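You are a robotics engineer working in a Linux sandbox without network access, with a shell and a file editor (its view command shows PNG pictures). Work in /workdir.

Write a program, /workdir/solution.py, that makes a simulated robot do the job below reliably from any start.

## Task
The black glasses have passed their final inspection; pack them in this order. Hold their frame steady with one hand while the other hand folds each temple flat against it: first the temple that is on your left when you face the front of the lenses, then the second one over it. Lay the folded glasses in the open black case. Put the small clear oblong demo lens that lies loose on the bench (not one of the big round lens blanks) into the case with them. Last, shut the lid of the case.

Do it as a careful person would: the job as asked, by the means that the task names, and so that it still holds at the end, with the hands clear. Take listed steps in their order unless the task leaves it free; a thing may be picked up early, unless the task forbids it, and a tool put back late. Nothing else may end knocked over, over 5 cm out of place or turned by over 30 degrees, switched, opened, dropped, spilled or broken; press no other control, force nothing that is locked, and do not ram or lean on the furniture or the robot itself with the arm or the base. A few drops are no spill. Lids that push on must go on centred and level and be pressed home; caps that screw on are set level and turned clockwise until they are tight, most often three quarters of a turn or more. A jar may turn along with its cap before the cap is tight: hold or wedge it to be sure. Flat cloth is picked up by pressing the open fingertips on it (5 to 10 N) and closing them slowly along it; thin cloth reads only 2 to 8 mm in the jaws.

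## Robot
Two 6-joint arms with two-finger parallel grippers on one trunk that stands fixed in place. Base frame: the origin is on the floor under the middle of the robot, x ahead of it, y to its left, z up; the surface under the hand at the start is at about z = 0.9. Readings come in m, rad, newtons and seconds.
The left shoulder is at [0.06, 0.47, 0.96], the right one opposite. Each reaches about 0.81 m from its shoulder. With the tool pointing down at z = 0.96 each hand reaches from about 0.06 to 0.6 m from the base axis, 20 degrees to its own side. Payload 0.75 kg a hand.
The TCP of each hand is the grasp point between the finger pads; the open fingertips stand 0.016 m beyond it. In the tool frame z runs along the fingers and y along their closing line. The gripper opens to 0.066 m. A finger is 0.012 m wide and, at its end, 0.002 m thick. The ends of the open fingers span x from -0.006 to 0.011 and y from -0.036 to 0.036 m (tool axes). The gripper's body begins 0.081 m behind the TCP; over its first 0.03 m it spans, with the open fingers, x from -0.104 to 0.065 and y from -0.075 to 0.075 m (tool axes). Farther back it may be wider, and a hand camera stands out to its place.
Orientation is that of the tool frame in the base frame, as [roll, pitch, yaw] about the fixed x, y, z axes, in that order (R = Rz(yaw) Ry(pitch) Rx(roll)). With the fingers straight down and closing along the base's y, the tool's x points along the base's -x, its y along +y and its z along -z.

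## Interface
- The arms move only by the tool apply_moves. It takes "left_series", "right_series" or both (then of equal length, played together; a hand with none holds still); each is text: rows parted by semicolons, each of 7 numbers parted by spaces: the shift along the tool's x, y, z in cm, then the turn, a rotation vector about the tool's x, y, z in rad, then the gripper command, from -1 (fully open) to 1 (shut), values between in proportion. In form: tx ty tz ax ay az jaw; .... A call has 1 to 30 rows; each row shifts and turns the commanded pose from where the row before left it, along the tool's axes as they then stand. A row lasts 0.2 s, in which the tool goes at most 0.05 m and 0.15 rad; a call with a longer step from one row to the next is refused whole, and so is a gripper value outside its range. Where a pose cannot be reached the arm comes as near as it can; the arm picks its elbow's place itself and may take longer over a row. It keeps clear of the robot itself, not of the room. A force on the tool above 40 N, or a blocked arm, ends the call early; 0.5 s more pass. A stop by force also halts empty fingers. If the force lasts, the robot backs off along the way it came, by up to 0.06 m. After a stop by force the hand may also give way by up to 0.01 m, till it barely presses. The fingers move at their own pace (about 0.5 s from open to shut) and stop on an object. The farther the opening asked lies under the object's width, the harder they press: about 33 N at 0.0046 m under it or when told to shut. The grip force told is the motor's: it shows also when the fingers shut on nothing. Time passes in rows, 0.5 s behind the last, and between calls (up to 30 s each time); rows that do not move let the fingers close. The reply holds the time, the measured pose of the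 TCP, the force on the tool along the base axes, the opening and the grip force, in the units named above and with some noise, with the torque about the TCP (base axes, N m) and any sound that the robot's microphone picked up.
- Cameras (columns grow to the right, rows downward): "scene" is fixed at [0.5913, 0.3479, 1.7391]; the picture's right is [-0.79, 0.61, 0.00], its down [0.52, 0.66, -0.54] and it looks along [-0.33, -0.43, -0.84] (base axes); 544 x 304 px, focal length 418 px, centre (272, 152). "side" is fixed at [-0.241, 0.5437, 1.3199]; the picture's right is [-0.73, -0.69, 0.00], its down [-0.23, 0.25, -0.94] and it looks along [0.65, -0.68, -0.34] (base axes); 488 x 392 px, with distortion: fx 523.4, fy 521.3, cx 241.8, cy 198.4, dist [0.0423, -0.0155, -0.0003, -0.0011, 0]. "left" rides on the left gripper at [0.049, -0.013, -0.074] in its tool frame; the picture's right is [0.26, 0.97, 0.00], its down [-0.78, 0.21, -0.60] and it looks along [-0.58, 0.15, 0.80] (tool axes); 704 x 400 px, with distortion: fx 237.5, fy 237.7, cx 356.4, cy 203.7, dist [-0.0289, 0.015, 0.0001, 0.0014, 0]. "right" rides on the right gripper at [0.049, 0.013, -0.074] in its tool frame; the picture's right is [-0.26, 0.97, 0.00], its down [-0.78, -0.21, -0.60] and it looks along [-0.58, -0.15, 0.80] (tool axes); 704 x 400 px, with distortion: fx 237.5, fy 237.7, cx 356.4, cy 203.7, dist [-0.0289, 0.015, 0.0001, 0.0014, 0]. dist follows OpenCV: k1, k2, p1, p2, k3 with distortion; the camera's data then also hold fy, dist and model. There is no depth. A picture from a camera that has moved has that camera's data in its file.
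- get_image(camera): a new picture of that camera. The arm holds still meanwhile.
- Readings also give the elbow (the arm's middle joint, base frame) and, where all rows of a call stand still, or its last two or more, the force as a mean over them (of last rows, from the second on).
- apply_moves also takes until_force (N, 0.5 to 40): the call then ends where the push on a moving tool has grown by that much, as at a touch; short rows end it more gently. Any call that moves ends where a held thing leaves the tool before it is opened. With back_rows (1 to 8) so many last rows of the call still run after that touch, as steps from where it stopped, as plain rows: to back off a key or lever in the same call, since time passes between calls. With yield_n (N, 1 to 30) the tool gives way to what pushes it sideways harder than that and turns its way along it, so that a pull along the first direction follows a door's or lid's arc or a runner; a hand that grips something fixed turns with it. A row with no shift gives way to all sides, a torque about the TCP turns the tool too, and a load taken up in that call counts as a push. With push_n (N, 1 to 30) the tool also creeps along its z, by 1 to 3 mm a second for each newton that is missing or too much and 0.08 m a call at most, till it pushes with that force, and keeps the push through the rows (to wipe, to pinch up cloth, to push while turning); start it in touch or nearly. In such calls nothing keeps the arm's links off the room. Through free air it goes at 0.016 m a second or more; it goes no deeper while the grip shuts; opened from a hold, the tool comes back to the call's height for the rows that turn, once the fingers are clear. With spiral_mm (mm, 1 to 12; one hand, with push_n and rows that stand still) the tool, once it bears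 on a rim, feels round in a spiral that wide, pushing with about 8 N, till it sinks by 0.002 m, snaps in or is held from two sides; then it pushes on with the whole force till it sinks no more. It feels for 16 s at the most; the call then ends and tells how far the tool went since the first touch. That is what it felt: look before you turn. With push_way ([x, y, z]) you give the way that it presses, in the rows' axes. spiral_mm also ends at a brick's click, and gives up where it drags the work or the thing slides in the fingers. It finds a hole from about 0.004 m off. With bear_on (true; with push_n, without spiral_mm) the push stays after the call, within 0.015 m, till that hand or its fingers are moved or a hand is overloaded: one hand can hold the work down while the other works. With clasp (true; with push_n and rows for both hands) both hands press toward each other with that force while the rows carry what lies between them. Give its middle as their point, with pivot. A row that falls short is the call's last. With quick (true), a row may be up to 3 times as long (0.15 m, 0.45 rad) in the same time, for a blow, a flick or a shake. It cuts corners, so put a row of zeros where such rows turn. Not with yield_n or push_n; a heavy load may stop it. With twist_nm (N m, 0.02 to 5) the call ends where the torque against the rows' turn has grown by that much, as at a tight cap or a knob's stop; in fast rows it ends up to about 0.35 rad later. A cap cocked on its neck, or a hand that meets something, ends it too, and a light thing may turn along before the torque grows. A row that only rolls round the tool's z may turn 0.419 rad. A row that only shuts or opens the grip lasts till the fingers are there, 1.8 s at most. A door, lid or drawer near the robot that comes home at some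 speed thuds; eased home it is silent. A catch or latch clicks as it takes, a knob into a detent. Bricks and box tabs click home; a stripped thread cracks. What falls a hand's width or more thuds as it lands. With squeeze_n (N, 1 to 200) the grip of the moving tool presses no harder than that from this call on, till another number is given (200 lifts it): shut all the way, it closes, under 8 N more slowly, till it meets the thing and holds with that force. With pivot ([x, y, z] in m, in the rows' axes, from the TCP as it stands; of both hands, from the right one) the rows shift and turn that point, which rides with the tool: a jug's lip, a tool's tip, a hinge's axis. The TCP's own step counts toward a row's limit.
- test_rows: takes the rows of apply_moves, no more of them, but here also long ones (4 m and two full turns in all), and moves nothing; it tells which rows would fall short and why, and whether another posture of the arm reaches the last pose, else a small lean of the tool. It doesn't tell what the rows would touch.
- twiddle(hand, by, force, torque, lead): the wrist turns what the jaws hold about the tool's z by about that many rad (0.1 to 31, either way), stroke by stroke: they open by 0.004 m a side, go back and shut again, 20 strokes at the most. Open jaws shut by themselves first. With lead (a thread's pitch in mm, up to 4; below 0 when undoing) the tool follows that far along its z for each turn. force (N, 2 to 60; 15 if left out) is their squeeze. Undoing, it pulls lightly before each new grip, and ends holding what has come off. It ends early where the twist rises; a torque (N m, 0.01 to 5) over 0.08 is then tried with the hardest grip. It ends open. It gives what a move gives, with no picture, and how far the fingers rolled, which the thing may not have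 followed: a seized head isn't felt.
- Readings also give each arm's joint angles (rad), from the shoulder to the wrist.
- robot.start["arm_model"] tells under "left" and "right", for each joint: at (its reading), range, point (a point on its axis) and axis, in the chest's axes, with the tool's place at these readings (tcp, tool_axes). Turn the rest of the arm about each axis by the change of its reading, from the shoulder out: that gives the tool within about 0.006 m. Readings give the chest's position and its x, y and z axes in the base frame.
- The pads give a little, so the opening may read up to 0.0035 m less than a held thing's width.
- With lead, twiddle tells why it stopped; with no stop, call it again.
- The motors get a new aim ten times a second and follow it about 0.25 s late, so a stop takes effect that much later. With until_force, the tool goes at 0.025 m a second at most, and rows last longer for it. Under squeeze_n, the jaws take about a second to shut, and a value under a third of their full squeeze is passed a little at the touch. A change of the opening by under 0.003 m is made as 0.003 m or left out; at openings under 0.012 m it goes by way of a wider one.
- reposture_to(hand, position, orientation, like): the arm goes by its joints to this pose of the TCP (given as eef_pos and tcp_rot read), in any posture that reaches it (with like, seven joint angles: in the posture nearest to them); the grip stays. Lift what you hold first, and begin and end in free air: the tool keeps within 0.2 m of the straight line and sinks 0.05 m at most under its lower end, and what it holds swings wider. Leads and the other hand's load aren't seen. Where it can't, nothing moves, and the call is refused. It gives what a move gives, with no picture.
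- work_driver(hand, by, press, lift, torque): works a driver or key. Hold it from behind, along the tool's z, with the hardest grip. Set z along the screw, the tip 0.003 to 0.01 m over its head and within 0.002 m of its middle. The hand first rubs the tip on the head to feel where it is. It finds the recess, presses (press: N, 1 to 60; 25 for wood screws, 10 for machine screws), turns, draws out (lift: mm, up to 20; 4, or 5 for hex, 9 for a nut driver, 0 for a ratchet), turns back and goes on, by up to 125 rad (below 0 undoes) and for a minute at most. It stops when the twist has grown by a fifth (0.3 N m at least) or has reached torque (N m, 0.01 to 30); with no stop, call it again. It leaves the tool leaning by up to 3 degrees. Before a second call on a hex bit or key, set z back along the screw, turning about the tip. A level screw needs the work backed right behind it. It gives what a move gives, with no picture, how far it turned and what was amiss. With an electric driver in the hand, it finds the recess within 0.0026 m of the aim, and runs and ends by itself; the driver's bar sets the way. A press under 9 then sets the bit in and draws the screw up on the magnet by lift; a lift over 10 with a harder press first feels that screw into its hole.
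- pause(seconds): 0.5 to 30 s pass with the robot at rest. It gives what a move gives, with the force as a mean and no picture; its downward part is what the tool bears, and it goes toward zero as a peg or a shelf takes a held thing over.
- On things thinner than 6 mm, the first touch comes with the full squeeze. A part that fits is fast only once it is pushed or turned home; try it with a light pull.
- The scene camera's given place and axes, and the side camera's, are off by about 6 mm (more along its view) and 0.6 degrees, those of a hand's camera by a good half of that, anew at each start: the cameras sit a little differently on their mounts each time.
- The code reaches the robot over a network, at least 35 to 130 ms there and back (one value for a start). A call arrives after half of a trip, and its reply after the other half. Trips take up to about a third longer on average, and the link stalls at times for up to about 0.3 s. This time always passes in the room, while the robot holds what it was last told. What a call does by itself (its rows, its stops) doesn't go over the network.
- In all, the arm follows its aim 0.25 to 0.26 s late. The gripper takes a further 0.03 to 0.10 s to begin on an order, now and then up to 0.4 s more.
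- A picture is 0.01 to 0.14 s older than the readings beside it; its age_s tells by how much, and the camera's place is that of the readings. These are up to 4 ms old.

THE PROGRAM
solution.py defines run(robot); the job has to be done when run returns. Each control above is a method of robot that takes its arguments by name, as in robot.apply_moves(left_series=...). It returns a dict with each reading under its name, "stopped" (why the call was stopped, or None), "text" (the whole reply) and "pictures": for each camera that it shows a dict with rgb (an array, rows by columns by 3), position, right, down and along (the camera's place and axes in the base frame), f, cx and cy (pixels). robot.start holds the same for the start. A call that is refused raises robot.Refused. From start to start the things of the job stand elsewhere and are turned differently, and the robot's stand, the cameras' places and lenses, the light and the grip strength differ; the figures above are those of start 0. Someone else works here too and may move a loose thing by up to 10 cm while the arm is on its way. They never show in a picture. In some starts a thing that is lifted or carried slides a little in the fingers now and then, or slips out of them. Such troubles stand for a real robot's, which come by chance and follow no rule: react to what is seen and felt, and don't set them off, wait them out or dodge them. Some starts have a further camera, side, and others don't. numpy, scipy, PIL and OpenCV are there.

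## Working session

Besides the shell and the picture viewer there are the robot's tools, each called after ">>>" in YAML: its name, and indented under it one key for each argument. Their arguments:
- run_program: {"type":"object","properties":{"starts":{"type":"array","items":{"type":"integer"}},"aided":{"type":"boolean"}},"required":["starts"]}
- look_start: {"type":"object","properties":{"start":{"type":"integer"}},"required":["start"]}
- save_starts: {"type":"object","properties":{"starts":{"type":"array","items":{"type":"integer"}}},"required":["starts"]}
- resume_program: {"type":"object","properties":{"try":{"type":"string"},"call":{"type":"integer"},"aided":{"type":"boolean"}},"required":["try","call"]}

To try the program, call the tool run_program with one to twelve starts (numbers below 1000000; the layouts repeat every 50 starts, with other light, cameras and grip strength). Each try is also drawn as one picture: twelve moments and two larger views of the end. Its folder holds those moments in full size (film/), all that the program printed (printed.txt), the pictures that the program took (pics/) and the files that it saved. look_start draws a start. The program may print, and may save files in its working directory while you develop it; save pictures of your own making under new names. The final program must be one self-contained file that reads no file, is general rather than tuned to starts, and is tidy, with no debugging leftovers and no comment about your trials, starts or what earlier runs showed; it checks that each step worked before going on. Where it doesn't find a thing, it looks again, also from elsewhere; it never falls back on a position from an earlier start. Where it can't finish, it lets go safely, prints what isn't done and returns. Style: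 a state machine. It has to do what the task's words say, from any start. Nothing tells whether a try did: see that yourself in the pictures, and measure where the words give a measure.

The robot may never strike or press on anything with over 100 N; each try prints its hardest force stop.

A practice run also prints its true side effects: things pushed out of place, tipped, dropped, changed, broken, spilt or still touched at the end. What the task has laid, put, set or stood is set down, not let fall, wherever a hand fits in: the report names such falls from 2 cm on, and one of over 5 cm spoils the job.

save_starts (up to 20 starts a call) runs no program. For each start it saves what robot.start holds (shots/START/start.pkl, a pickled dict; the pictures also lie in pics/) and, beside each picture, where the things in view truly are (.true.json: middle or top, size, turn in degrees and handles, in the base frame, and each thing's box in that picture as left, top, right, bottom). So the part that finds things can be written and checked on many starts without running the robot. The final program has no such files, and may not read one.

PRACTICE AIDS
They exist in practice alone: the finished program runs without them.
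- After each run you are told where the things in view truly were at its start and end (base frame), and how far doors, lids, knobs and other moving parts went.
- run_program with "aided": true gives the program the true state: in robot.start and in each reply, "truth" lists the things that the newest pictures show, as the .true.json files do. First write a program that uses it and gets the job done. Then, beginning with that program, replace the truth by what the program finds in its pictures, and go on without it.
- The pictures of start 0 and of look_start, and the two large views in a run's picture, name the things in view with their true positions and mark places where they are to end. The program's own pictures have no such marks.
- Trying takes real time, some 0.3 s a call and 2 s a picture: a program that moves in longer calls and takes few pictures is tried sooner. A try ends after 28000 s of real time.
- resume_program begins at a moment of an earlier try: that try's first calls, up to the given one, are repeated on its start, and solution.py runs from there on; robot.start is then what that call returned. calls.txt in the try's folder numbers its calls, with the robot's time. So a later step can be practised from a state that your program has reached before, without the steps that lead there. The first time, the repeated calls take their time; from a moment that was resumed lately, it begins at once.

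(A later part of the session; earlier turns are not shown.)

```bash
cd /workdir/dev; cat parts/p7_skills.py parts/p8_job.py
```

```text
# ---------------------------------------------------------------- what the hands do

# Where the left hand looks from at first, mirrored for the right one:
# x, y, z, yaw, pitch, roll and the fingers' opening.
SURVEY = [(0.26, 0.09, 1.10, 40, -20, -20, WIDEST), (0.27, 0.07, 1.08, 70, 0, -40, 0.0),
          (0.25, 0.30, 1.07, 40, -10, -40, WIDEST), (0.36, 0.25, 1.14, 50, -20, -40, WIDEST),
          (0.25, 0.30, 1.07, 0, -20, -10, 0.0), (0.32, 0.20, 1.05, -30, 10, 10, WIDEST),
          (0.37, 0.12, 1.10, -50, -10, -10, WIDEST), (0.28, 0.25, 1.09, -110, -10, 30, 0.0)]


class Hands:
    """The robot's skills. Each checks its own outcome, and raises Setback where that is not right."""

    def __init__(self, body):
        self.body = body
        self.plan = None
        self.tracked = False  # whether the latest look bore a thing's place out
        self.shut = False     # whether the lid has been pushed home and seen to be down
        self.exits = {}       # by arm: the pose that leads away from what it is at
        self.lifted = set()   # the kinds that have been in a hand, and so may have fallen
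        self.stayed = collections.Counter()  # by kind: how often a lost thing turned up in its old place

    # ---- getting about

    def nearest(self, place):
        return self.body.left if place[1] > -0.02 else self.body.right

    def travel(self, arm, joints, opening=WIDEST):
        self.draw_back(arm)
        load = self.plan.held.get(arm)
        if load is None:
            arm.opening = opening
        path = self.plan.space(arm, max(arm.width, arm.opening), load=load).route(joints)
        self.body.follow({arm: path}, rest=2)

    def draw_back(self, arm):
        if arm in self.exits:
            self.body.glide(arm, [self.exits.pop(arm)], step=0.012)

    def park(self, arm):
        if np.abs(arm.joints - self.plan.home(arm)).max() > 0.05:
            self.travel(arm, self.plan.home(arm))

    # ---- seeing

    def survey(self):
        """Look the bench over with both hands, calibrate, and find the things."""
        views = []
        for x, y, z, yaw, pitch, roll, opening in SURVEY:
            pose = frame(rx(rad(roll)) @ ry(rad(pitch)) @ rz(rad(yaw)) @ DOWN, [x, y, z])
            paths = {}
            for arm, goal in zip(self.body.arms, (pose, MIRROR @ pose @ MIRROR)):
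                arm.opening = opening
                paths[arm] = arm.swing(arm.joints, arm.solve(goal), 0.04, 0.13)
            self.body.follow(paths, rest=2)
            views += [self.body.look(arm) for arm in self.body.arms]
        if calibrate(self.body.arms, views) < 100:
            raise Setback("the pictures of the bench do not agree")
        self.plan = Planner(self.body, Room(views))
        for kind in (Case, Glasses, Lens):
            shapes = kind(np.eye(4), kind.AS_FOUND).shapes()
            thing = search(shapes, views, (0.42, 0.0), (0.26, 0.5), 20, others=self.plan.things.values())
            if thing.seen:
                self.plan.note(thing)
            else:
                self.plan.missing[kind] = thing
        self.plan.room.leave_out(self.plan.things.values())

    def look_round(self, arm, points, count):
        other = self.body.other(arm)
        if other not in self.plan.held:
            self.park(other)
        views = []
        for joints in self.plan.viewpoints(arm, points, count):
            self.travel(arm, joints)
            views.append(self.body.look(arm))
        return views

    def lose(self, thing, why):
        self.plan.things.pop(type(thing), None)
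        self.plan.packed.pop(type(thing), None)
        self.plan.missing[type(thing)] = thing
        raise Setback(f"lost track of the {thing.NAME}: {why}")

    def track(self, kind, views):
        """Fit a thing anew; the newest view has to show it where it was."""
        before = self.plan.things[kind]
        thing = before.fit(views, kind.RESTING)
        newest = thing.placed(thing.pose).judge(views[-1:])
        hard_to_see = self.stayed[kind] > 1
        if not newest.seen:
            moved = search(before.shapes(), views[-1:], before.pose[:2, 3], 0.12)
            if moved.seen and moved.merit > newest.merit + 10 and moved.off(thing) > 0.01:
                self.lose(moved, "seen elsewhere")
            covered = kind is Case and self.plan.room.bare_share(views[-1], before.points()) < 0.13
            if newest.probes > 40 and not (newest.glimpsed or covered or hard_to_see):
                self.lose(before, "not seen in place")
        self.tracked = thing.seen or hard_to_see
        if thing.seen:
            self.plan.note(thing)
        return self.plan.things[kind]

    def inspect(self, arm, kind, count):
        views = self.look_round(arm, self.plan.things[kind].points(), count)
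        if not views:
            raise Blocked(f"there is no clear view of the {kind.NAME}")
        self.track(kind, views)
        return views

    def find(self, kind):
        """Look for a thing where it was last, and then all over the bench."""
        plan, last = self.plan, self.plan.missing[kind]
        case, inside = plan.things.get(Case), []
        grid = floor_plan(plan.room.edge + np.array([0.08, 0.22]), np.arange(-0.4, 0.41, 0.16), BENCH)
        places = sorted(grid.reshape(-1, 3), key=lambda place: norm(place - last.middle()))
        square = floor_plan([-0.08, 0.08], [-0.08, 0.08], 0).reshape(-1, 3)
        for place in [np.append(last.middle()[:2], BENCH)] + places:
            views = self.look_round(self.nearest(place), place + square, 3)
            if not views:
                continue
            thing = search(last.shapes(any_way=True), views, place[:2], 0.15, others=[case] if case else [])
            if case and kind in self.lifted and norm(case.middle() - place) < 0.15:
                fallen = search(last.perches(), views, case.middle()[:2], 0.08, 3, kind.PACKED)
                thing = best([thing, fallen]) if fallen.support > 1.15 * kind.CONVINCING else thing
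                inside += [fallen] if fallen.glimpsed and plan.in_case(fallen) else []
            if thing.seen and thing.merit < 80:
                views = self.look_round(self.nearest(thing.middle()), thing.points(), 3)
                thing = thing.fit(views, kind.RESTING, 8) if views else thing
            if thing.seen:
                return self.found(thing)
            if last.glimpsed and plan.in_case(last):  # it was laid in the case, and does not lie beside it
                return self.found(last)
        if not inside:
            raise Setback(f"the {kind.NAME} cannot be found")
        return self.found(best(inside))

    def found(self, thing):
        plan = self.plan
        self.stayed[type(thing)] += thing.off(plan.missing.pop(type(thing))) < 0.006
        (plan.note_packed if plan.in_case(thing) else plan.note)(thing)

    def refit_load(self, arm, view):
        """Measure how the held thing sits in the fingers; returns whether it has slid."""
        load, view = self.plan.held[arm], view.from_frame(view.tool)
        if arm.width < 0.8 * self.plan.grips[arm].widths[0]:
            self.slipped(arm)
        firm = best(load.fit([view], spread, 20) for spread in load.FIRM)
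        slid = load.slid(view, load.SLID)
        if slid.seen and slid.merit > load.DOUBT * max(firm.merit, 0) + 2:
            self.plan.held[arm] = slid
        return self.plan.held[arm] is slid

    def slipped(self, arm):
        thing = self.plan.in_hand(arm)
        del self.plan.held[arm]
        self.lose(thing, "slipped out of the fingers")

    # ---- taking up and setting down

    def close_in(self, arm, aim, measure, opening=WIDEST, drop=None):
        """Go to the last stop before the pose that aim() gives, measuring on the way."""
        self.travel(arm, arm.solve(self.plan.way_in(arm, aim(), drop)[0]), opening)
        views = [self.body.look(arm)]
        measure(views)
        for _ in range(3):
            stop = self.plan.way_in(arm, aim(), drop)[1]
            self.body.glide(arm, [stop], within=0.002)
            views.append(self.body.look(arm))
            measure(views)
            if apart(stop, self.plan.way_in(arm, aim(), drop)[1])[0] < 0.006:
                break
        self.exits[arm] = self.plan.way_in(arm, aim(), drop)[1]
        return aim()

    def grasp(self, arm, grip):
        self.body.jaws(arm, 0.0, grip.squeeze)
        width = arm.width
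        if not grip.widths[0] < width < grip.widths[1]:
            self.body.glide(arm, [shifted(arm.pose, 2 * grip.press * UP)])
            self.body.jaws(arm, grip.opening)
            raise Setback(f"the grip has missed: the fingers stopped {width * 1000:.0f} mm apart")

    def pick(self, arm, kind, grip):
        plan = self.plan
        self.park(self.body.other(arm))
        plan.handicap(arm, grip.pose, 1)
        pose = self.close_in(arm, lambda: plan.things[kind].pose @ grip.pose,
                             lambda views: self.track(kind, views), grip.opening)
        if not self.tracked:
            self.lose(plan.things[kind], "not made out from close by")
        if grip.press:
            self.body.glide(arm, [backed(pose, 0.008)], step=0.008, within=0.002)
            for press in grip.press * np.array([1, 1.7, 2.4]):
                self.body.glide(arm, [shifted(pose, -press * UP)], step=0.005, free=False)
                if arm.upthrust > 6:
                    break
        else:
            self.body.glide(arm, [pose], step=0.008, within=0.002)
        self.grasp(arm, grip)
        plan.held[arm] = plan.things.pop(kind).placed(inverse(grip.pose))
        plan.grips[arm] = grip
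        self.lifted.add(kind)
        aside, self.exits[arm] = plan.lift(arm)
        if apart(aside, arm.pose)[0] > 0.005:
            self.body.glide(arm, [shifted(arm.pose, 0.006 * UP), aside], step=0.008)
        self.draw_back(arm)
        self.refit_load(arm, self.body.look(arm))
        plan.handicap(arm, grip.pose, -1)

    def put(self, arm, place, measure, press, opening, drop=None):
        """Set the held thing down with the pose that place() gives."""
        plan = self.plan

        def measure_both(views):
            self.refit_load(arm, views[-1])
            measure(views)

        pose = self.close_in(arm, lambda: place() @ inverse(plan.held[arm].pose), measure_both, drop=drop)
        self.body.glide(arm, [shifted(pose, 0.008 * UP)], step=0.008, within=0.002)
        self.body.glide(arm, [shifted(pose, -press * UP)], step=0.004, free=False)
        thing = plan.in_hand(arm)
        self.body.jaws(arm, opening)
        del plan.held[arm]
        plan.note(thing)
        self.draw_back(arm)

    def set_down(self, arm, spot):
        self.plan.handicap(arm, spot.pose, 1)
        self.put(arm, lambda: spot.pose, lambda views: None, 0.002, self.plan.grips[arm].opening)
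        self.track(type(spot), [self.body.look(arm)])

    def stow(self, arm, berth, drop):
        """Lay what an arm holds in the case."""
        plan = self.plan
        kind = type(plan.held[arm])
        plan.handicap(arm, berth, 1)
        self.put(arm, lambda: plan.things[Case].pose @ berth, lambda views: self.track(Case, views),
                 0.0015, 0.018 if kind is Glasses else WIDEST, drop)
        plan.note_packed(plan.things[kind])

    def check_packed(self, arm):
        """See that the things in the case lie in it."""
        plan = self.plan
        views = self.inspect(arm, Case, 3)
        for kind in list(plan.packed):
            thing = plan.things[kind].settle(views, kind.PACKED, 8 if kind is Glasses else 40)
            if not (thing.seen and plan.things[Case].holds(thing)):
                self.lose(thing, "not seen in the case")
            plan.note_packed(thing)

    # ---- folding

    def temple_angle(self, holder, temple):
        """Measure a temple's angle with the camera of the hand that holds the glasses."""
        view = self.body.look(holder)
        load, view = self.plan.held[holder], view.from_frame(view.tool)
        angle = load.swung(temple, 0).fit([view], load.HELD, 20).temple_shown(view, temple)
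        self.plan.held[holder] = load.swung(temple, angle)
        return angle

    def sight_load(self, holder, temple):
        """Check the held glasses with the other hand's camera; returns how far that hand's reckoning is off."""
        load = self.plan.held[holder]
        view = self.body.look(self.body.other(holder)).from_frame(holder.pose)
        seen = load.slid(view, Glasses.SIGHTED)
        if not seen.seen:
            return np.eye(4)
        slide = turn_of(seen.pose @ inverse(load.pose))[1]
        if abs(slide) > rad(5):
            view = self.body.look(holder)
            self.plan.held[holder] = load.turned(slide).fit([view.from_frame(view.tool)], Glasses.SHIFTED, 20)
            raise Setback("the glasses have turned in the fingers")
        self.plan.held[holder] = load.swung(temple, seen.temple_shown(view, temple))
        return holder.pose @ seen.pose @ inverse(holder.pose @ load.pose)

    def fold(self, holder, temple):
        """Sweep a temple round with the free hand's shut fingers until it is seen to lie flat."""
        body, plan = self.body, self.plan
        arm = body.other(holder)
        start = self.temple_angle(holder, temple) - rad(15)
        slant = plan.slant(holder, holder.joints, plan.held[holder], temple, -0.006)[0]
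        if slant is None:
            raise Setback("the free hand cannot reach the temple")
        offset = np.eye(4)

        def push(angle):
            return offset @ plan.in_hand(holder).pose @ temple_push(temple, angle, slant)

        self.travel(arm, arm.solve(backed(push(start), 0.05)), 0.0)
        offset = self.sight_load(holder, temple)
        if plan.held[holder].folded(temple):
            return
        self.exits[arm] = backed(push(start), 0.05)
        body.glide(arm, [push(start)], within=0.002)
        aim, reached = FOLDED[temple] - rad(10), 0.0
        for _ in range(5):
            self.exits[arm] = shifted(push(aim), 0.04 * plan.in_hand(holder).pose[:3, 1])
            body.glide(arm, [push(angle) for angle in np.linspace(start, aim, int((aim - start) / 0.1) + 2)[1:]],
                       free=False)
            before, reached = reached, self.temple_angle(holder, temple) or aim  # the fingers may hide it
            short = FOLDED[temple] - reached
            if not rad(0.7) < short < rad(30) or reached - before < 0.4 * (aim - start):
                break
            start, aim = aim, aim + max(short, rad(3))
        self.draw_back(arm)
        self.temple_angle(holder, temple)
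        if not plan.held[holder].folded(temple):
            raise Setback("the temple does not lie flat")

    # ---- the lid

    def measure_lid(self, pushed=False):
        """Measure the lid's angle, and the case's place with it."""
        case = self.plan.things[Case]
        views = self.look_round(self.body.left, case.points(), 3)
        if not views:
            raise Blocked("there is no clear view of the case")
        seen = best(case.bent([angle]).settle(views, Case.PUSHED, 4) for angle in np.linspace(0, Case.OPEN, 12))
        seen = seen.weighed(views)
        if not seen.seen:
            self.lose(case, "not seen in place")
        self.shut = pushed and seen.angles[0] < rad(12 if self.body.clicked else 3)
        self.plan.note(seen.bent([0.0]) if self.shut else seen)

    def turn_lid(self, grip, goal):
        """Take the lid by its edge and bring it to an angle, with the case on its bottom."""
        arm, plan = self.body.left, self.plan
        self.park(self.body.right)
        plan.handicap(arm, grip.pose, 1)

        def way():
            case = plan.things[Case]
            return [lid @ grip.pose for lid in case.lid_frames(case.standing(*goal), 10)]

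        self.close_in(arm, lambda: way()[0], lambda views: self.track(Case, views), grip.opening)
        self.body.glide(arm, way()[:1], step=0.008, within=0.002)
        self.grasp(arm, grip)
        try:
            self.body.glide(arm, way()[1:], step=0.008, free=False)
            plan.note(plan.things[Case].standing(*goal))
        finally:
            self.exits[arm] = arm.in_reach(backed(arm.pose, 0.045))
            self.body.jaws(arm, grip.opening)
        self.draw_back(arm)

    def push(self, sweep):
        """Take the shut fingers through a sweep on the case."""
        arm = self.body.left
        self.park(self.body.right)
        axes = self.plan.push_axes(sweep)
        self.body.clicked = False
        self.close_in(arm, lambda: sweep(axes)[2], lambda views: self.track(Case, views), 0.0, 0.04)
        self.body.glide(arm, sweep(axes)[2:3], step=0.01, within=0.002)
        try:
            self.body.glide(arm, sweep(axes)[3:], step=0.008, free=False)
        finally:
            self.exits[arm] = arm.in_reach(shifted(arm.pose, 0.04 * UP))
        self.draw_back(arm)


# ---------------------------------------------------------------- the job

class State(enum.Enum):
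    SURVEY = enum.auto()
    TAKE_GLASSES = enum.auto()
    FOLD_FIRST = enum.auto()
    FOLD_SECOND = enum.auto()
    STOW_GLASSES = enum.auto()
    TAKE_LENS = enum.auto()
    STOW_LENS = enum.auto()
    RAISE_LID = enum.auto()
    SHUT_LID = enum.auto()
    RIGHT_CASE = enum.auto()
    SET_DOWN = enum.auto()
    RECOVER = enum.auto()
    LOOK_AGAIN = enum.auto()
    FINISH = enum.auto()
    DONE = enum.auto()


class Job:
    """The state machine. Each state is a method that does its step and returns the next state."""

    VISITS = {State.SURVEY: 2, State.SHUT_LID: 5, State.LOOK_AGAIN: 5, State.RECOVER: 30}  # allowed; 12 for any other state

    def __init__(self, robot):
        self.robot = robot
        self.body = Body(robot)
        self.hands = Hands(self.body)
        self.errand = None   # what the latest thing was taken for
        self.station = None  # where the glasses are being held for folding

    @property
    def plan(self):
        return self.hands.plan

    def run(self):
        state, visits = State.SURVEY, collections.Counter()
        while state is not State.DONE:
            visits[state] += 1
            if visits[state] > self.VISITS.get(state, 12):
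                state = State.FINISH
            try:
                state = getattr(self, state.name.lower())()
            except (Setback, self.robot.Refused) as trouble:
                print(f"{state.name}: {trouble}")
                state = State.LOOK_AGAIN if isinstance(trouble, Blocked) else State.RECOVER

    def next_step(self):
        """The state that follows from how things stand."""
        plan = self.plan
        case = plan.things[Case]
        due = next((kind for kind in (Glasses, Lens) if kind not in plan.packed), None)
        for load in plan.held.values():
            spot = self.errand.spot
            if case.tipped or type(load) is not due or spot and (load.ready or not spot.ready):
                return State.SET_DOWN
            if not load.ready:
                return State.FOLD_SECOND if load.folded(LEFT_TEMPLE) else State.FOLD_FIRST
            return State.STOW_GLASSES if due is Glasses else State.STOW_LENS
        if case.tipped:
            return State.RIGHT_CASE
        if due:
            return State.TAKE_GLASSES if due is Glasses else State.TAKE_LENS
        if self.hands.shut:
            return State.FINISH
        return State.RAISE_LID if case.angles[0] > rad(92) else State.SHUT_LID

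    def survey(self):
        self.hands.survey()
        return State.RECOVER if self.plan.missing else self.next_step()

    def take(self, kind):
        self.errand, self.station = self.plan.errand(self.plan.things[kind]), None
        self.hands.pick(self.errand.arm, kind, self.errand.grip)
        return self.next_step()

    def take_glasses(self):
        return self.take(Glasses)

    def take_lens(self):
        return self.take(Lens)

    def set_down(self):
        arm = self.errand.arm
        self.hands.park(self.body.other(arm))
        self.hands.set_down(arm, self.plan.free_spot(arm, self.errand.spot))
        return self.next_step()

    def fold(self, temple):
        """Fold a temple where the last one went well, or else at a new station."""
        holder, plan = self.errand.arm, self.plan
        station, self.station = self.station, None
        if station is None:
            station = plan.station(holder, plan.held[holder])[0]
            if station is None:
                return State.SET_DOWN
            self.hands.park(self.body.other(holder))
            self.hands.travel(holder, holder.solve(station @ inverse(plan.held[holder].pose)))
        if self.hands.refit_load(holder, self.body.look(holder)):
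            raise Setback("the glasses have slid in the fingers")
        plan.handicap(holder, station, 1)
        self.hands.fold(holder, temple)
        plan.handicap(holder, station, -1)
        self.station = station
        return self.next_step()

    def fold_first(self):
        return self.fold(LEFT_TEMPLE)

    def fold_second(self):
        return self.fold(RIGHT_TEMPLE)

    def stow(self):
        """Lay the load in the case, or down again if the grip does not suit the case."""
        arm, plan = self.errand.arm, self.plan
        if plan.stowage(arm, plan.held[arm], -0.004)[0] is not None:
            self.hands.refit_load(arm, self.hands.inspect(arm, Case, 2)[-1])
        berth = plan.stowage(arm, plan.held[arm], -0.004)[0]
        if berth is None:
            return State.SET_DOWN
        self.hands.stow(arm, *berth)
        self.hands.check_packed(arm)
        return self.next_step()

    stow_glasses = stow_lens = stow

    def right_case(self):
        """Bring a case that has tipped onto its lid back onto its bottom."""
        self.hands.push(self.plan.rim_sweep)
        self.plan.note(self.plan.things[Case].standing(Case.OPEN))
        self.hands.measure_lid()
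        return self.next_step()

    def raise_lid(self):
        """Turn the lid past upright in the fingers: a push on it as it lies back would only shove the case."""
        now = self.plan.things[Case].angles[0]
        goals = [(rad(76), 0.0), (rad(82), 0.0), (rad(88), 0.0), (rad(88), 0.025)]
        goals += [(now - stroke, 0.0) for stroke in rad([35, 20]) if now - stroke > rad(88)]
        turning = self.plan.lid_turn(goals)
        if turning is None:
            if now < rad(102):
                return State.SHUT_LID
            raise Blocked("there is no clear grip on the lid")
        self.hands.turn_lid(*turning)
        self.hands.measure_lid()
        return self.next_step()

    def shut_lid(self):
        self.hands.push(self.plan.lid_sweep)
        self.hands.measure_lid(pushed=True)
        return self.next_step()

    def recover(self):
        """Get the hands clear, find what has gone from its place, and go on from there."""
        hands = self.hands
        if self.plan is None:
            return State.SURVEY
        for arm in self.body.arms[::-1]:
            hands.draw_back(arm)
        for arm in list(self.plan.held):
            hands.refit_load(arm, self.body.look(arm))
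        for kind in (Case, Glasses, Lens):
            if kind in self.plan.missing:
                hands.find(kind)
        return self.next_step()

    def look_again(self):
        """Map the bench round the things from close by, and make do with a narrower margin."""
        room = self.plan.room
        room.margin = max(room.margin - 0.004, 0.0)
        for thing in list(self.plan.things.values()):
            if type(thing) not in self.plan.packed:
                room.carve(self.hands.look_round(self.hands.nearest(thing.middle()), thing.points(), 3))
        room.leave_out(self.plan.things.values())
        return State.RECOVER

    def finish(self):
        """Let go of what is still held, take the hands away, and say what is left undone."""
        undone = self.undone()
        for arm in self.body.arms[::-1] if self.plan else ():
            try:
                if arm in self.plan.held:
                    self.hands.set_down(arm, self.plan.free_spot(arm))
                self.hands.park(arm)
            except (Setback, self.robot.Refused) as trouble:
                print(f"FINISH: {trouble}")
        print("Not done: " + ", ".join(undone) + "." if undone else "The glasses and the lens are packed.")
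        return State.DONE

    def undone(self):
        packed = self.plan.packed if self.plan else ()
        steps = {"folding and packing the glasses": Glasses in packed, "packing the demo lens": Lens in packed,
                 "shutting the lid": self.hands.shut}
        return [step for step, done in steps.items() if not done]


def run(robot):
    Job(robot).run()
```

```bash
cd /workdir/dev; cat parts/p2_arm.py; ls /workdir/runs | tail -12; cat /workdir/runs/029*58*/printed.txt | tail -20
```

```text
# ---------------------------------------------------------------- the arms

UPPER_ARM, UPPER_BEND, FOREARM, HAND = np.hypot(0.3, 0.06), np.arctan2(0.06, 0.3), 0.3, 0.2
TIP = 0.0163  # the fingertips stand this far beyond the TCP
TIPS = np.array([0.003, 0, TIP])  # the point midway between them
WIDEST = 0.066
# Joint ranges used here: inside the hard limits, and away from a straight elbow or wrist.
LOWEST = np.array([-2.9, -1.6, 0.66, -1.9, 0.33, -2.93])
HIGHEST = np.array([2.9, 1.15, 2.9, 1.9, 2.1, 2.93])
FINGER_BALLS = np.array([[0.002, 0.003, 0.009, 0.007], [0.001, 0.006, -0.002, 0.011],
                         [-0.001, 0.009, -0.017, 0.016], [-0.003, 0.012, -0.035, 0.022],
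                         [-0.005, 0.015, -0.056, 0.030]])
BODY_BALLS = np.array(
    [[x, y, -0.091, 0.021] for x in (-0.019, 0.011) for y in np.linspace(-0.06, 0.06, 6)]
    + [[0.05, 0.013, -0.077, 0.014], [0.05, -0.013, -0.077, 0.014], [-0.045, 0, -0.108, 0.02],
       [-0.076, 0.008, -0.103, 0.029], [-0.076, -0.008, -0.103, 0.029]]
    + [[-0.005, 0, z, 0.035] for z in (-0.125, -0.15, -0.175, -0.2)])
FINGERS = 2 * len(FINGER_BALLS)


class Arm:
    """One arm: its kinematics, its calibration, and where it is and is aimed."""

    def __init__(self, side, start):
        self.side = side
        model = start["arm_model"][side]
        self.shoulder = np.add(start["chest position"], model["point"][1])
        self.signs = np.array([-1.0, 1, 1, -1, 1, -1]) if side == "left" else np.ones(6)
        self.zero = np.zeros(6)  # what the true joint angles have over the read ones
        self.take_readings(start)
        self.aim_here()
        self.opening = WIDEST
        self.told_mount = inverse(self.forward(self.read)) @ camera_pose(start["pictures"][side])
        self.mount = self.told_mount

    def take_readings(self, reply):
        axes = Rotation.from_euler("xyz", reply[self.side + "_tcp_rot"]).as_matrix()
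        self.read = self.solve(frame(axes, reply[self.side + "_eef_pos"]),
                               np.delete(reply[self.side + "_joint angles"], 2))
        self.width = reply[self.side + "_gripper_width"]
        self.upthrust = reply[self.side + "_force"][2]

    def aim_here(self):
        """Note that the command now lies where the arm is."""
        self.aim = self.read.copy()
        self.bias = -self.sag(self.joints)
        self.sense = np.zeros(6)  # the way that each joint last moved

    @property
    def joints(self):
        return self.read + self.zero

    @property
    def pose(self):
        return self.forward(self.joints)

    def chain(self, joints):
        """The elbow's place, the wrist's place and the tool's pose."""
        q = joints * self.signs
        waist = rz(q[0])
        elbow = self.shoulder + (waist @ ry(q[1] + UPPER_BEND))[:, 2] * UPPER_ARM
        axes = waist @ ry(q[1] + q[2])
        wrist = elbow + axes[:, 2] * FOREARM
        axes = axes @ rz(q[3]) @ ry(q[4]) @ rz(q[5])
        return elbow, wrist, frame(axes, wrist + axes[:, 2] * HAND)

    def forward(self, joints):
        return self.chain(joints)[2]

    def solve(self, pose, near=None):
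        """Joint angles for a pose; one that is too far off gives a straight elbow."""
        x, y, z = pose[:3, 3] - pose[:3, 2] * HAND - self.shoulder
        out = np.hypot(x, y)
        span = np.hypot(out, z)
        cosine = (UPPER_ARM ** 2 + span ** 2 - FOREARM ** 2) / (2 * UPPER_ARM * span)
        waist = np.arctan2(y, x)
        upper = np.arctan2(out, z) - np.arccos(min(cosine, 1.0))
        fore = np.arctan2(out - UPPER_ARM * np.sin(upper), z - UPPER_ARM * np.cos(upper))
        w = (rz(waist) @ ry(fore)).T @ pose[:3, :3]
        q = self.signs * [waist, upper - UPPER_BEND, fore - upper + UPPER_BEND,
                          np.arctan2(w[1, 2], w[0, 2]), np.arccos(np.clip(w[2, 2], -1, 1)),
                          np.arctan2(w[2, 1], -w[2, 0])]
        return q if near is None else near + wrap(q - near)

    def trace(self, poses):
        """Joint angles for a run of poses; no joint jumps by a whole turn."""
        return list(np.unwrap([self.solve(pose) for pose in poses], axis=0))

    def in_reach(self, pose):
        """The pose, leant toward the shoulder about the fingertips as far as the reach asks."""
        tips = carry(pose, TIPS)
        axis = unit(np.cross(tips - self.shoulder, UP))
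        for angle in rad(np.arange(0, 40, 2)):
            leant = about(turn(axis * angle), tips) @ pose
            if self.solve(leant)[2] > LOWEST[2] + 0.1:
                return leant
        return pose

    def balls(self, joints, width):
        """Balls (x, y, z, radius) that cover the fingers, the hand and the forearm."""
        elbow, wrist, pose = self.chain(joints)
        finger = FINGER_BALLS + [0, width / 2, 0, 0]
        hand = np.vstack([finger, finger * [1, -1, 1, 1], BODY_BALLS])
        hand[:, :3] = carry(pose, hand[:, :3])
        forearm = [[*(wrist + (elbow - wrist) * t), 0.035] for t in (0.12, 0.25, 0.4, 0.6)]
        return np.vstack([hand, forearm])

    def sag(self, joints):
        """How far the aim has to lead each joint to bear the arm's weight."""
        return rad([0, 0.78 - 3.1 * self.stretch(joints), 0, 0, 0, 0])

    def friction(self, joints):
        """How far the aim has to lead each joint to keep it moving."""
        return rad([0.14, 0.42 + 1.57 * self.stretch(joints), 0.45, 0.26, 0.28, 0.32])

    @staticmethod
    def stretch(joints):
        return UPPER_ARM * np.sin(joints[1] + UPPER_BEND) + FOREARM * np.sin(joints[1] + joints[2])

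    def aims_for(self, path):
        """Aims that make the soft joints follow a path of true joint angles."""
        aims, last = [], self.joints
        for joints in path:
            moved = np.abs(joints - last) > 0.0015
            self.sense = np.where(moved, np.sign(joints - last), self.sense)
            last = np.where(moved, joints, last)
            aims.append(joints - self.zero + self.bias + self.sag(joints)
                        + self.sense * self.friction(joints))
        return aims

    def learn_lag(self, weight):
        lag = self.aim - self.read - self.sag(self.joints) - self.sense * self.friction(self.joints)
        self.bias += weight * (lag - self.bias)

    def row(self, aim):
        """The text of the row that takes the command on to this aim."""
        step = inverse(self.forward(self.aim)) @ self.forward(aim)
        self.aim = aim
        numbers = [*step[:3, 3] * 100, *turn_of(step), 1 - 2 * self.opening / WIDEST]
        return " ".join(f"{number:.5f}" for number in numbers)

    def swing(self, a, b, step=0.03, angle=0.11):
        """Joint angles from a (left out) to b, all joints moving evenly."""
        distance, swing = apart(self.forward(a), self.forward(b))
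        count = int(max(1, np.ceil(distance / step), np.ceil(swing / angle),
                        np.ceil(np.abs(b - a).max() / (1.4 * angle))))
        return [a + (b - a) * t for t in np.arange(1, count + 1) / count]


def leeway(joints):
    """How far the nearest joint is from the end of its range."""
    return min((joints - LOWEST).min(), (HIGHEST - joints).min())


def gap(balls, others):
    """The least distance between two sets of balls."""
    between = norm(balls[:, None, :3] - others[None, :, :3], axis=2)
    return (between - balls[:, None, 3] - others[None, :, 3]).min()


class Body:
    """The robot: moves its arms and takes pictures."""

    def __init__(self, robot):
        self.robot = robot
        self.left, self.right = Arm("left", robot.start), Arm("right", robot.start)
        self.arms = (self.left, self.right)
        self.clicked = False  # whether a catch has been heard

    def other(self, arm):
        return self.right if arm is self.left else self.left

    def send(self, aims, rest=0, **options):
        """Lead each arm's command through its list of aims, and then hold still for some rows."""
        steps = {arm: [] for arm in aims}
        for arm, targets in aims.items():
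            for a, b in zip([arm.aim] + targets, targets):
                steps[arm] += arm.swing(a, b, 0.046, 0.14)
        count = max(len(row) for row in steps.values()) + rest
        for first in range(0, count, 30):
            numbers = range(first, min(count, first + 30))
            series = {arm.side + "_series": ";".join(arm.row(row[min(k, len(row) - 1)]) for k in numbers)
                      for arm, row in steps.items()}
            reply = self.robot.apply_moves(**series, **options)
            self.clicked |= "heard: click" in reply["text"]
            for arm in self.arms:
                arm.take_readings(reply)
            if reply["stopped"] or any(np.abs(arm.aim - arm.read).max() > 0.12 for arm in aims):
                for arm in aims:
                    arm.aim_here()
                raise Setback(f"a move was cut short: {reply['stopped']}")

    def follow(self, paths, free=True, rest=1):
        """Move arms along paths of true joint angles; free tells that they end in free air."""
        self.send({arm: arm.aims_for(path) for arm, path in paths.items()}, rest)
        if free:
            for arm in paths:
                arm.learn_lag(0.6)

    def settle(self, arm, joints, within):
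        """Work off what friction has left between the hand and where it should be."""
        goal = arm.forward(joints)
        before = None
        for _ in range(5):
            distance, angle = apart(arm.pose, goal)
            if distance + 0.02 * angle < within:
                break
            if distance > 0.009 and before is not None:
                raise Setback(f"the {arm.side} hand is held up")
            error = joints - arm.joints
            off = np.abs(error) * [0.5, 0.5, 0.35, 0.2, 0.2, 0.03] > 0.3 * within
            back = off & (np.sign(error) != arm.sense)
            stuck = np.zeros(6) if before is None else np.abs(arm.read - before) < 0.2 * np.abs(error)
            slack = np.sign(error) * arm.friction(joints) * np.where(back, 1.7, 0.15 * stuck)
            arm.sense = np.where(off, np.sign(error), arm.sense)
            before = arm.read
            self.send({arm: [arm.aim + off * (error + slack)]}, rest=1)
        arm.learn_lag(0.6)

    def glide(self, arm, poses, step=0.02, within=None, free=True):
        """Take the tool through poses in straight lines."""
        way = []
        for a, b in zip([arm.pose] + poses, poses):
            way += straight(a, b, step, 5 * step)
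        path = arm.trace([arm.pose] + way)[1:]
        if min(leeway(joints) for joints in path) < -0.09:
            raise Setback(f"the {arm.side} arm cannot go that way")
        self.follow({arm: path}, free)
        if within:
            self.settle(arm, path[-1], within)

    def jaws(self, arm, opening, squeeze=200):
        """Open or shut the fingers and wait till they stand."""
        arm.opening = min(opening, WIDEST)
        for _ in range(4):
            before = arm.width
            self.send({arm: [arm.aim]}, rest=1, squeeze_n=squeeze)
            if min(abs(arm.width - before), abs(arm.width - arm.opening)) < 0.001:
                break

    def look(self, arm):
        picture = self.robot.get_image(camera=arm.side)["pictures"][arm.side]
        arm.read = arm.solve(camera_pose(picture) @ inverse(arm.told_mount), arm.read)
        return View(picture, arm, self.other(arm))
028_start60
028_start74
029_start51
029_start57
029_start58
029_start59
029_start61
029_start62
029_start63
029_start65
029_start66
029_start67
FOLD_SECOND: the temple does not lie flat
FOLD_SECOND: a move was cut short: stopped in row 15 (right hand): the arm was blocked; the commanded pose is now the measured one
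FOLD_SECOND: a move was cut short: None
The glasses and the lens are packed.
```

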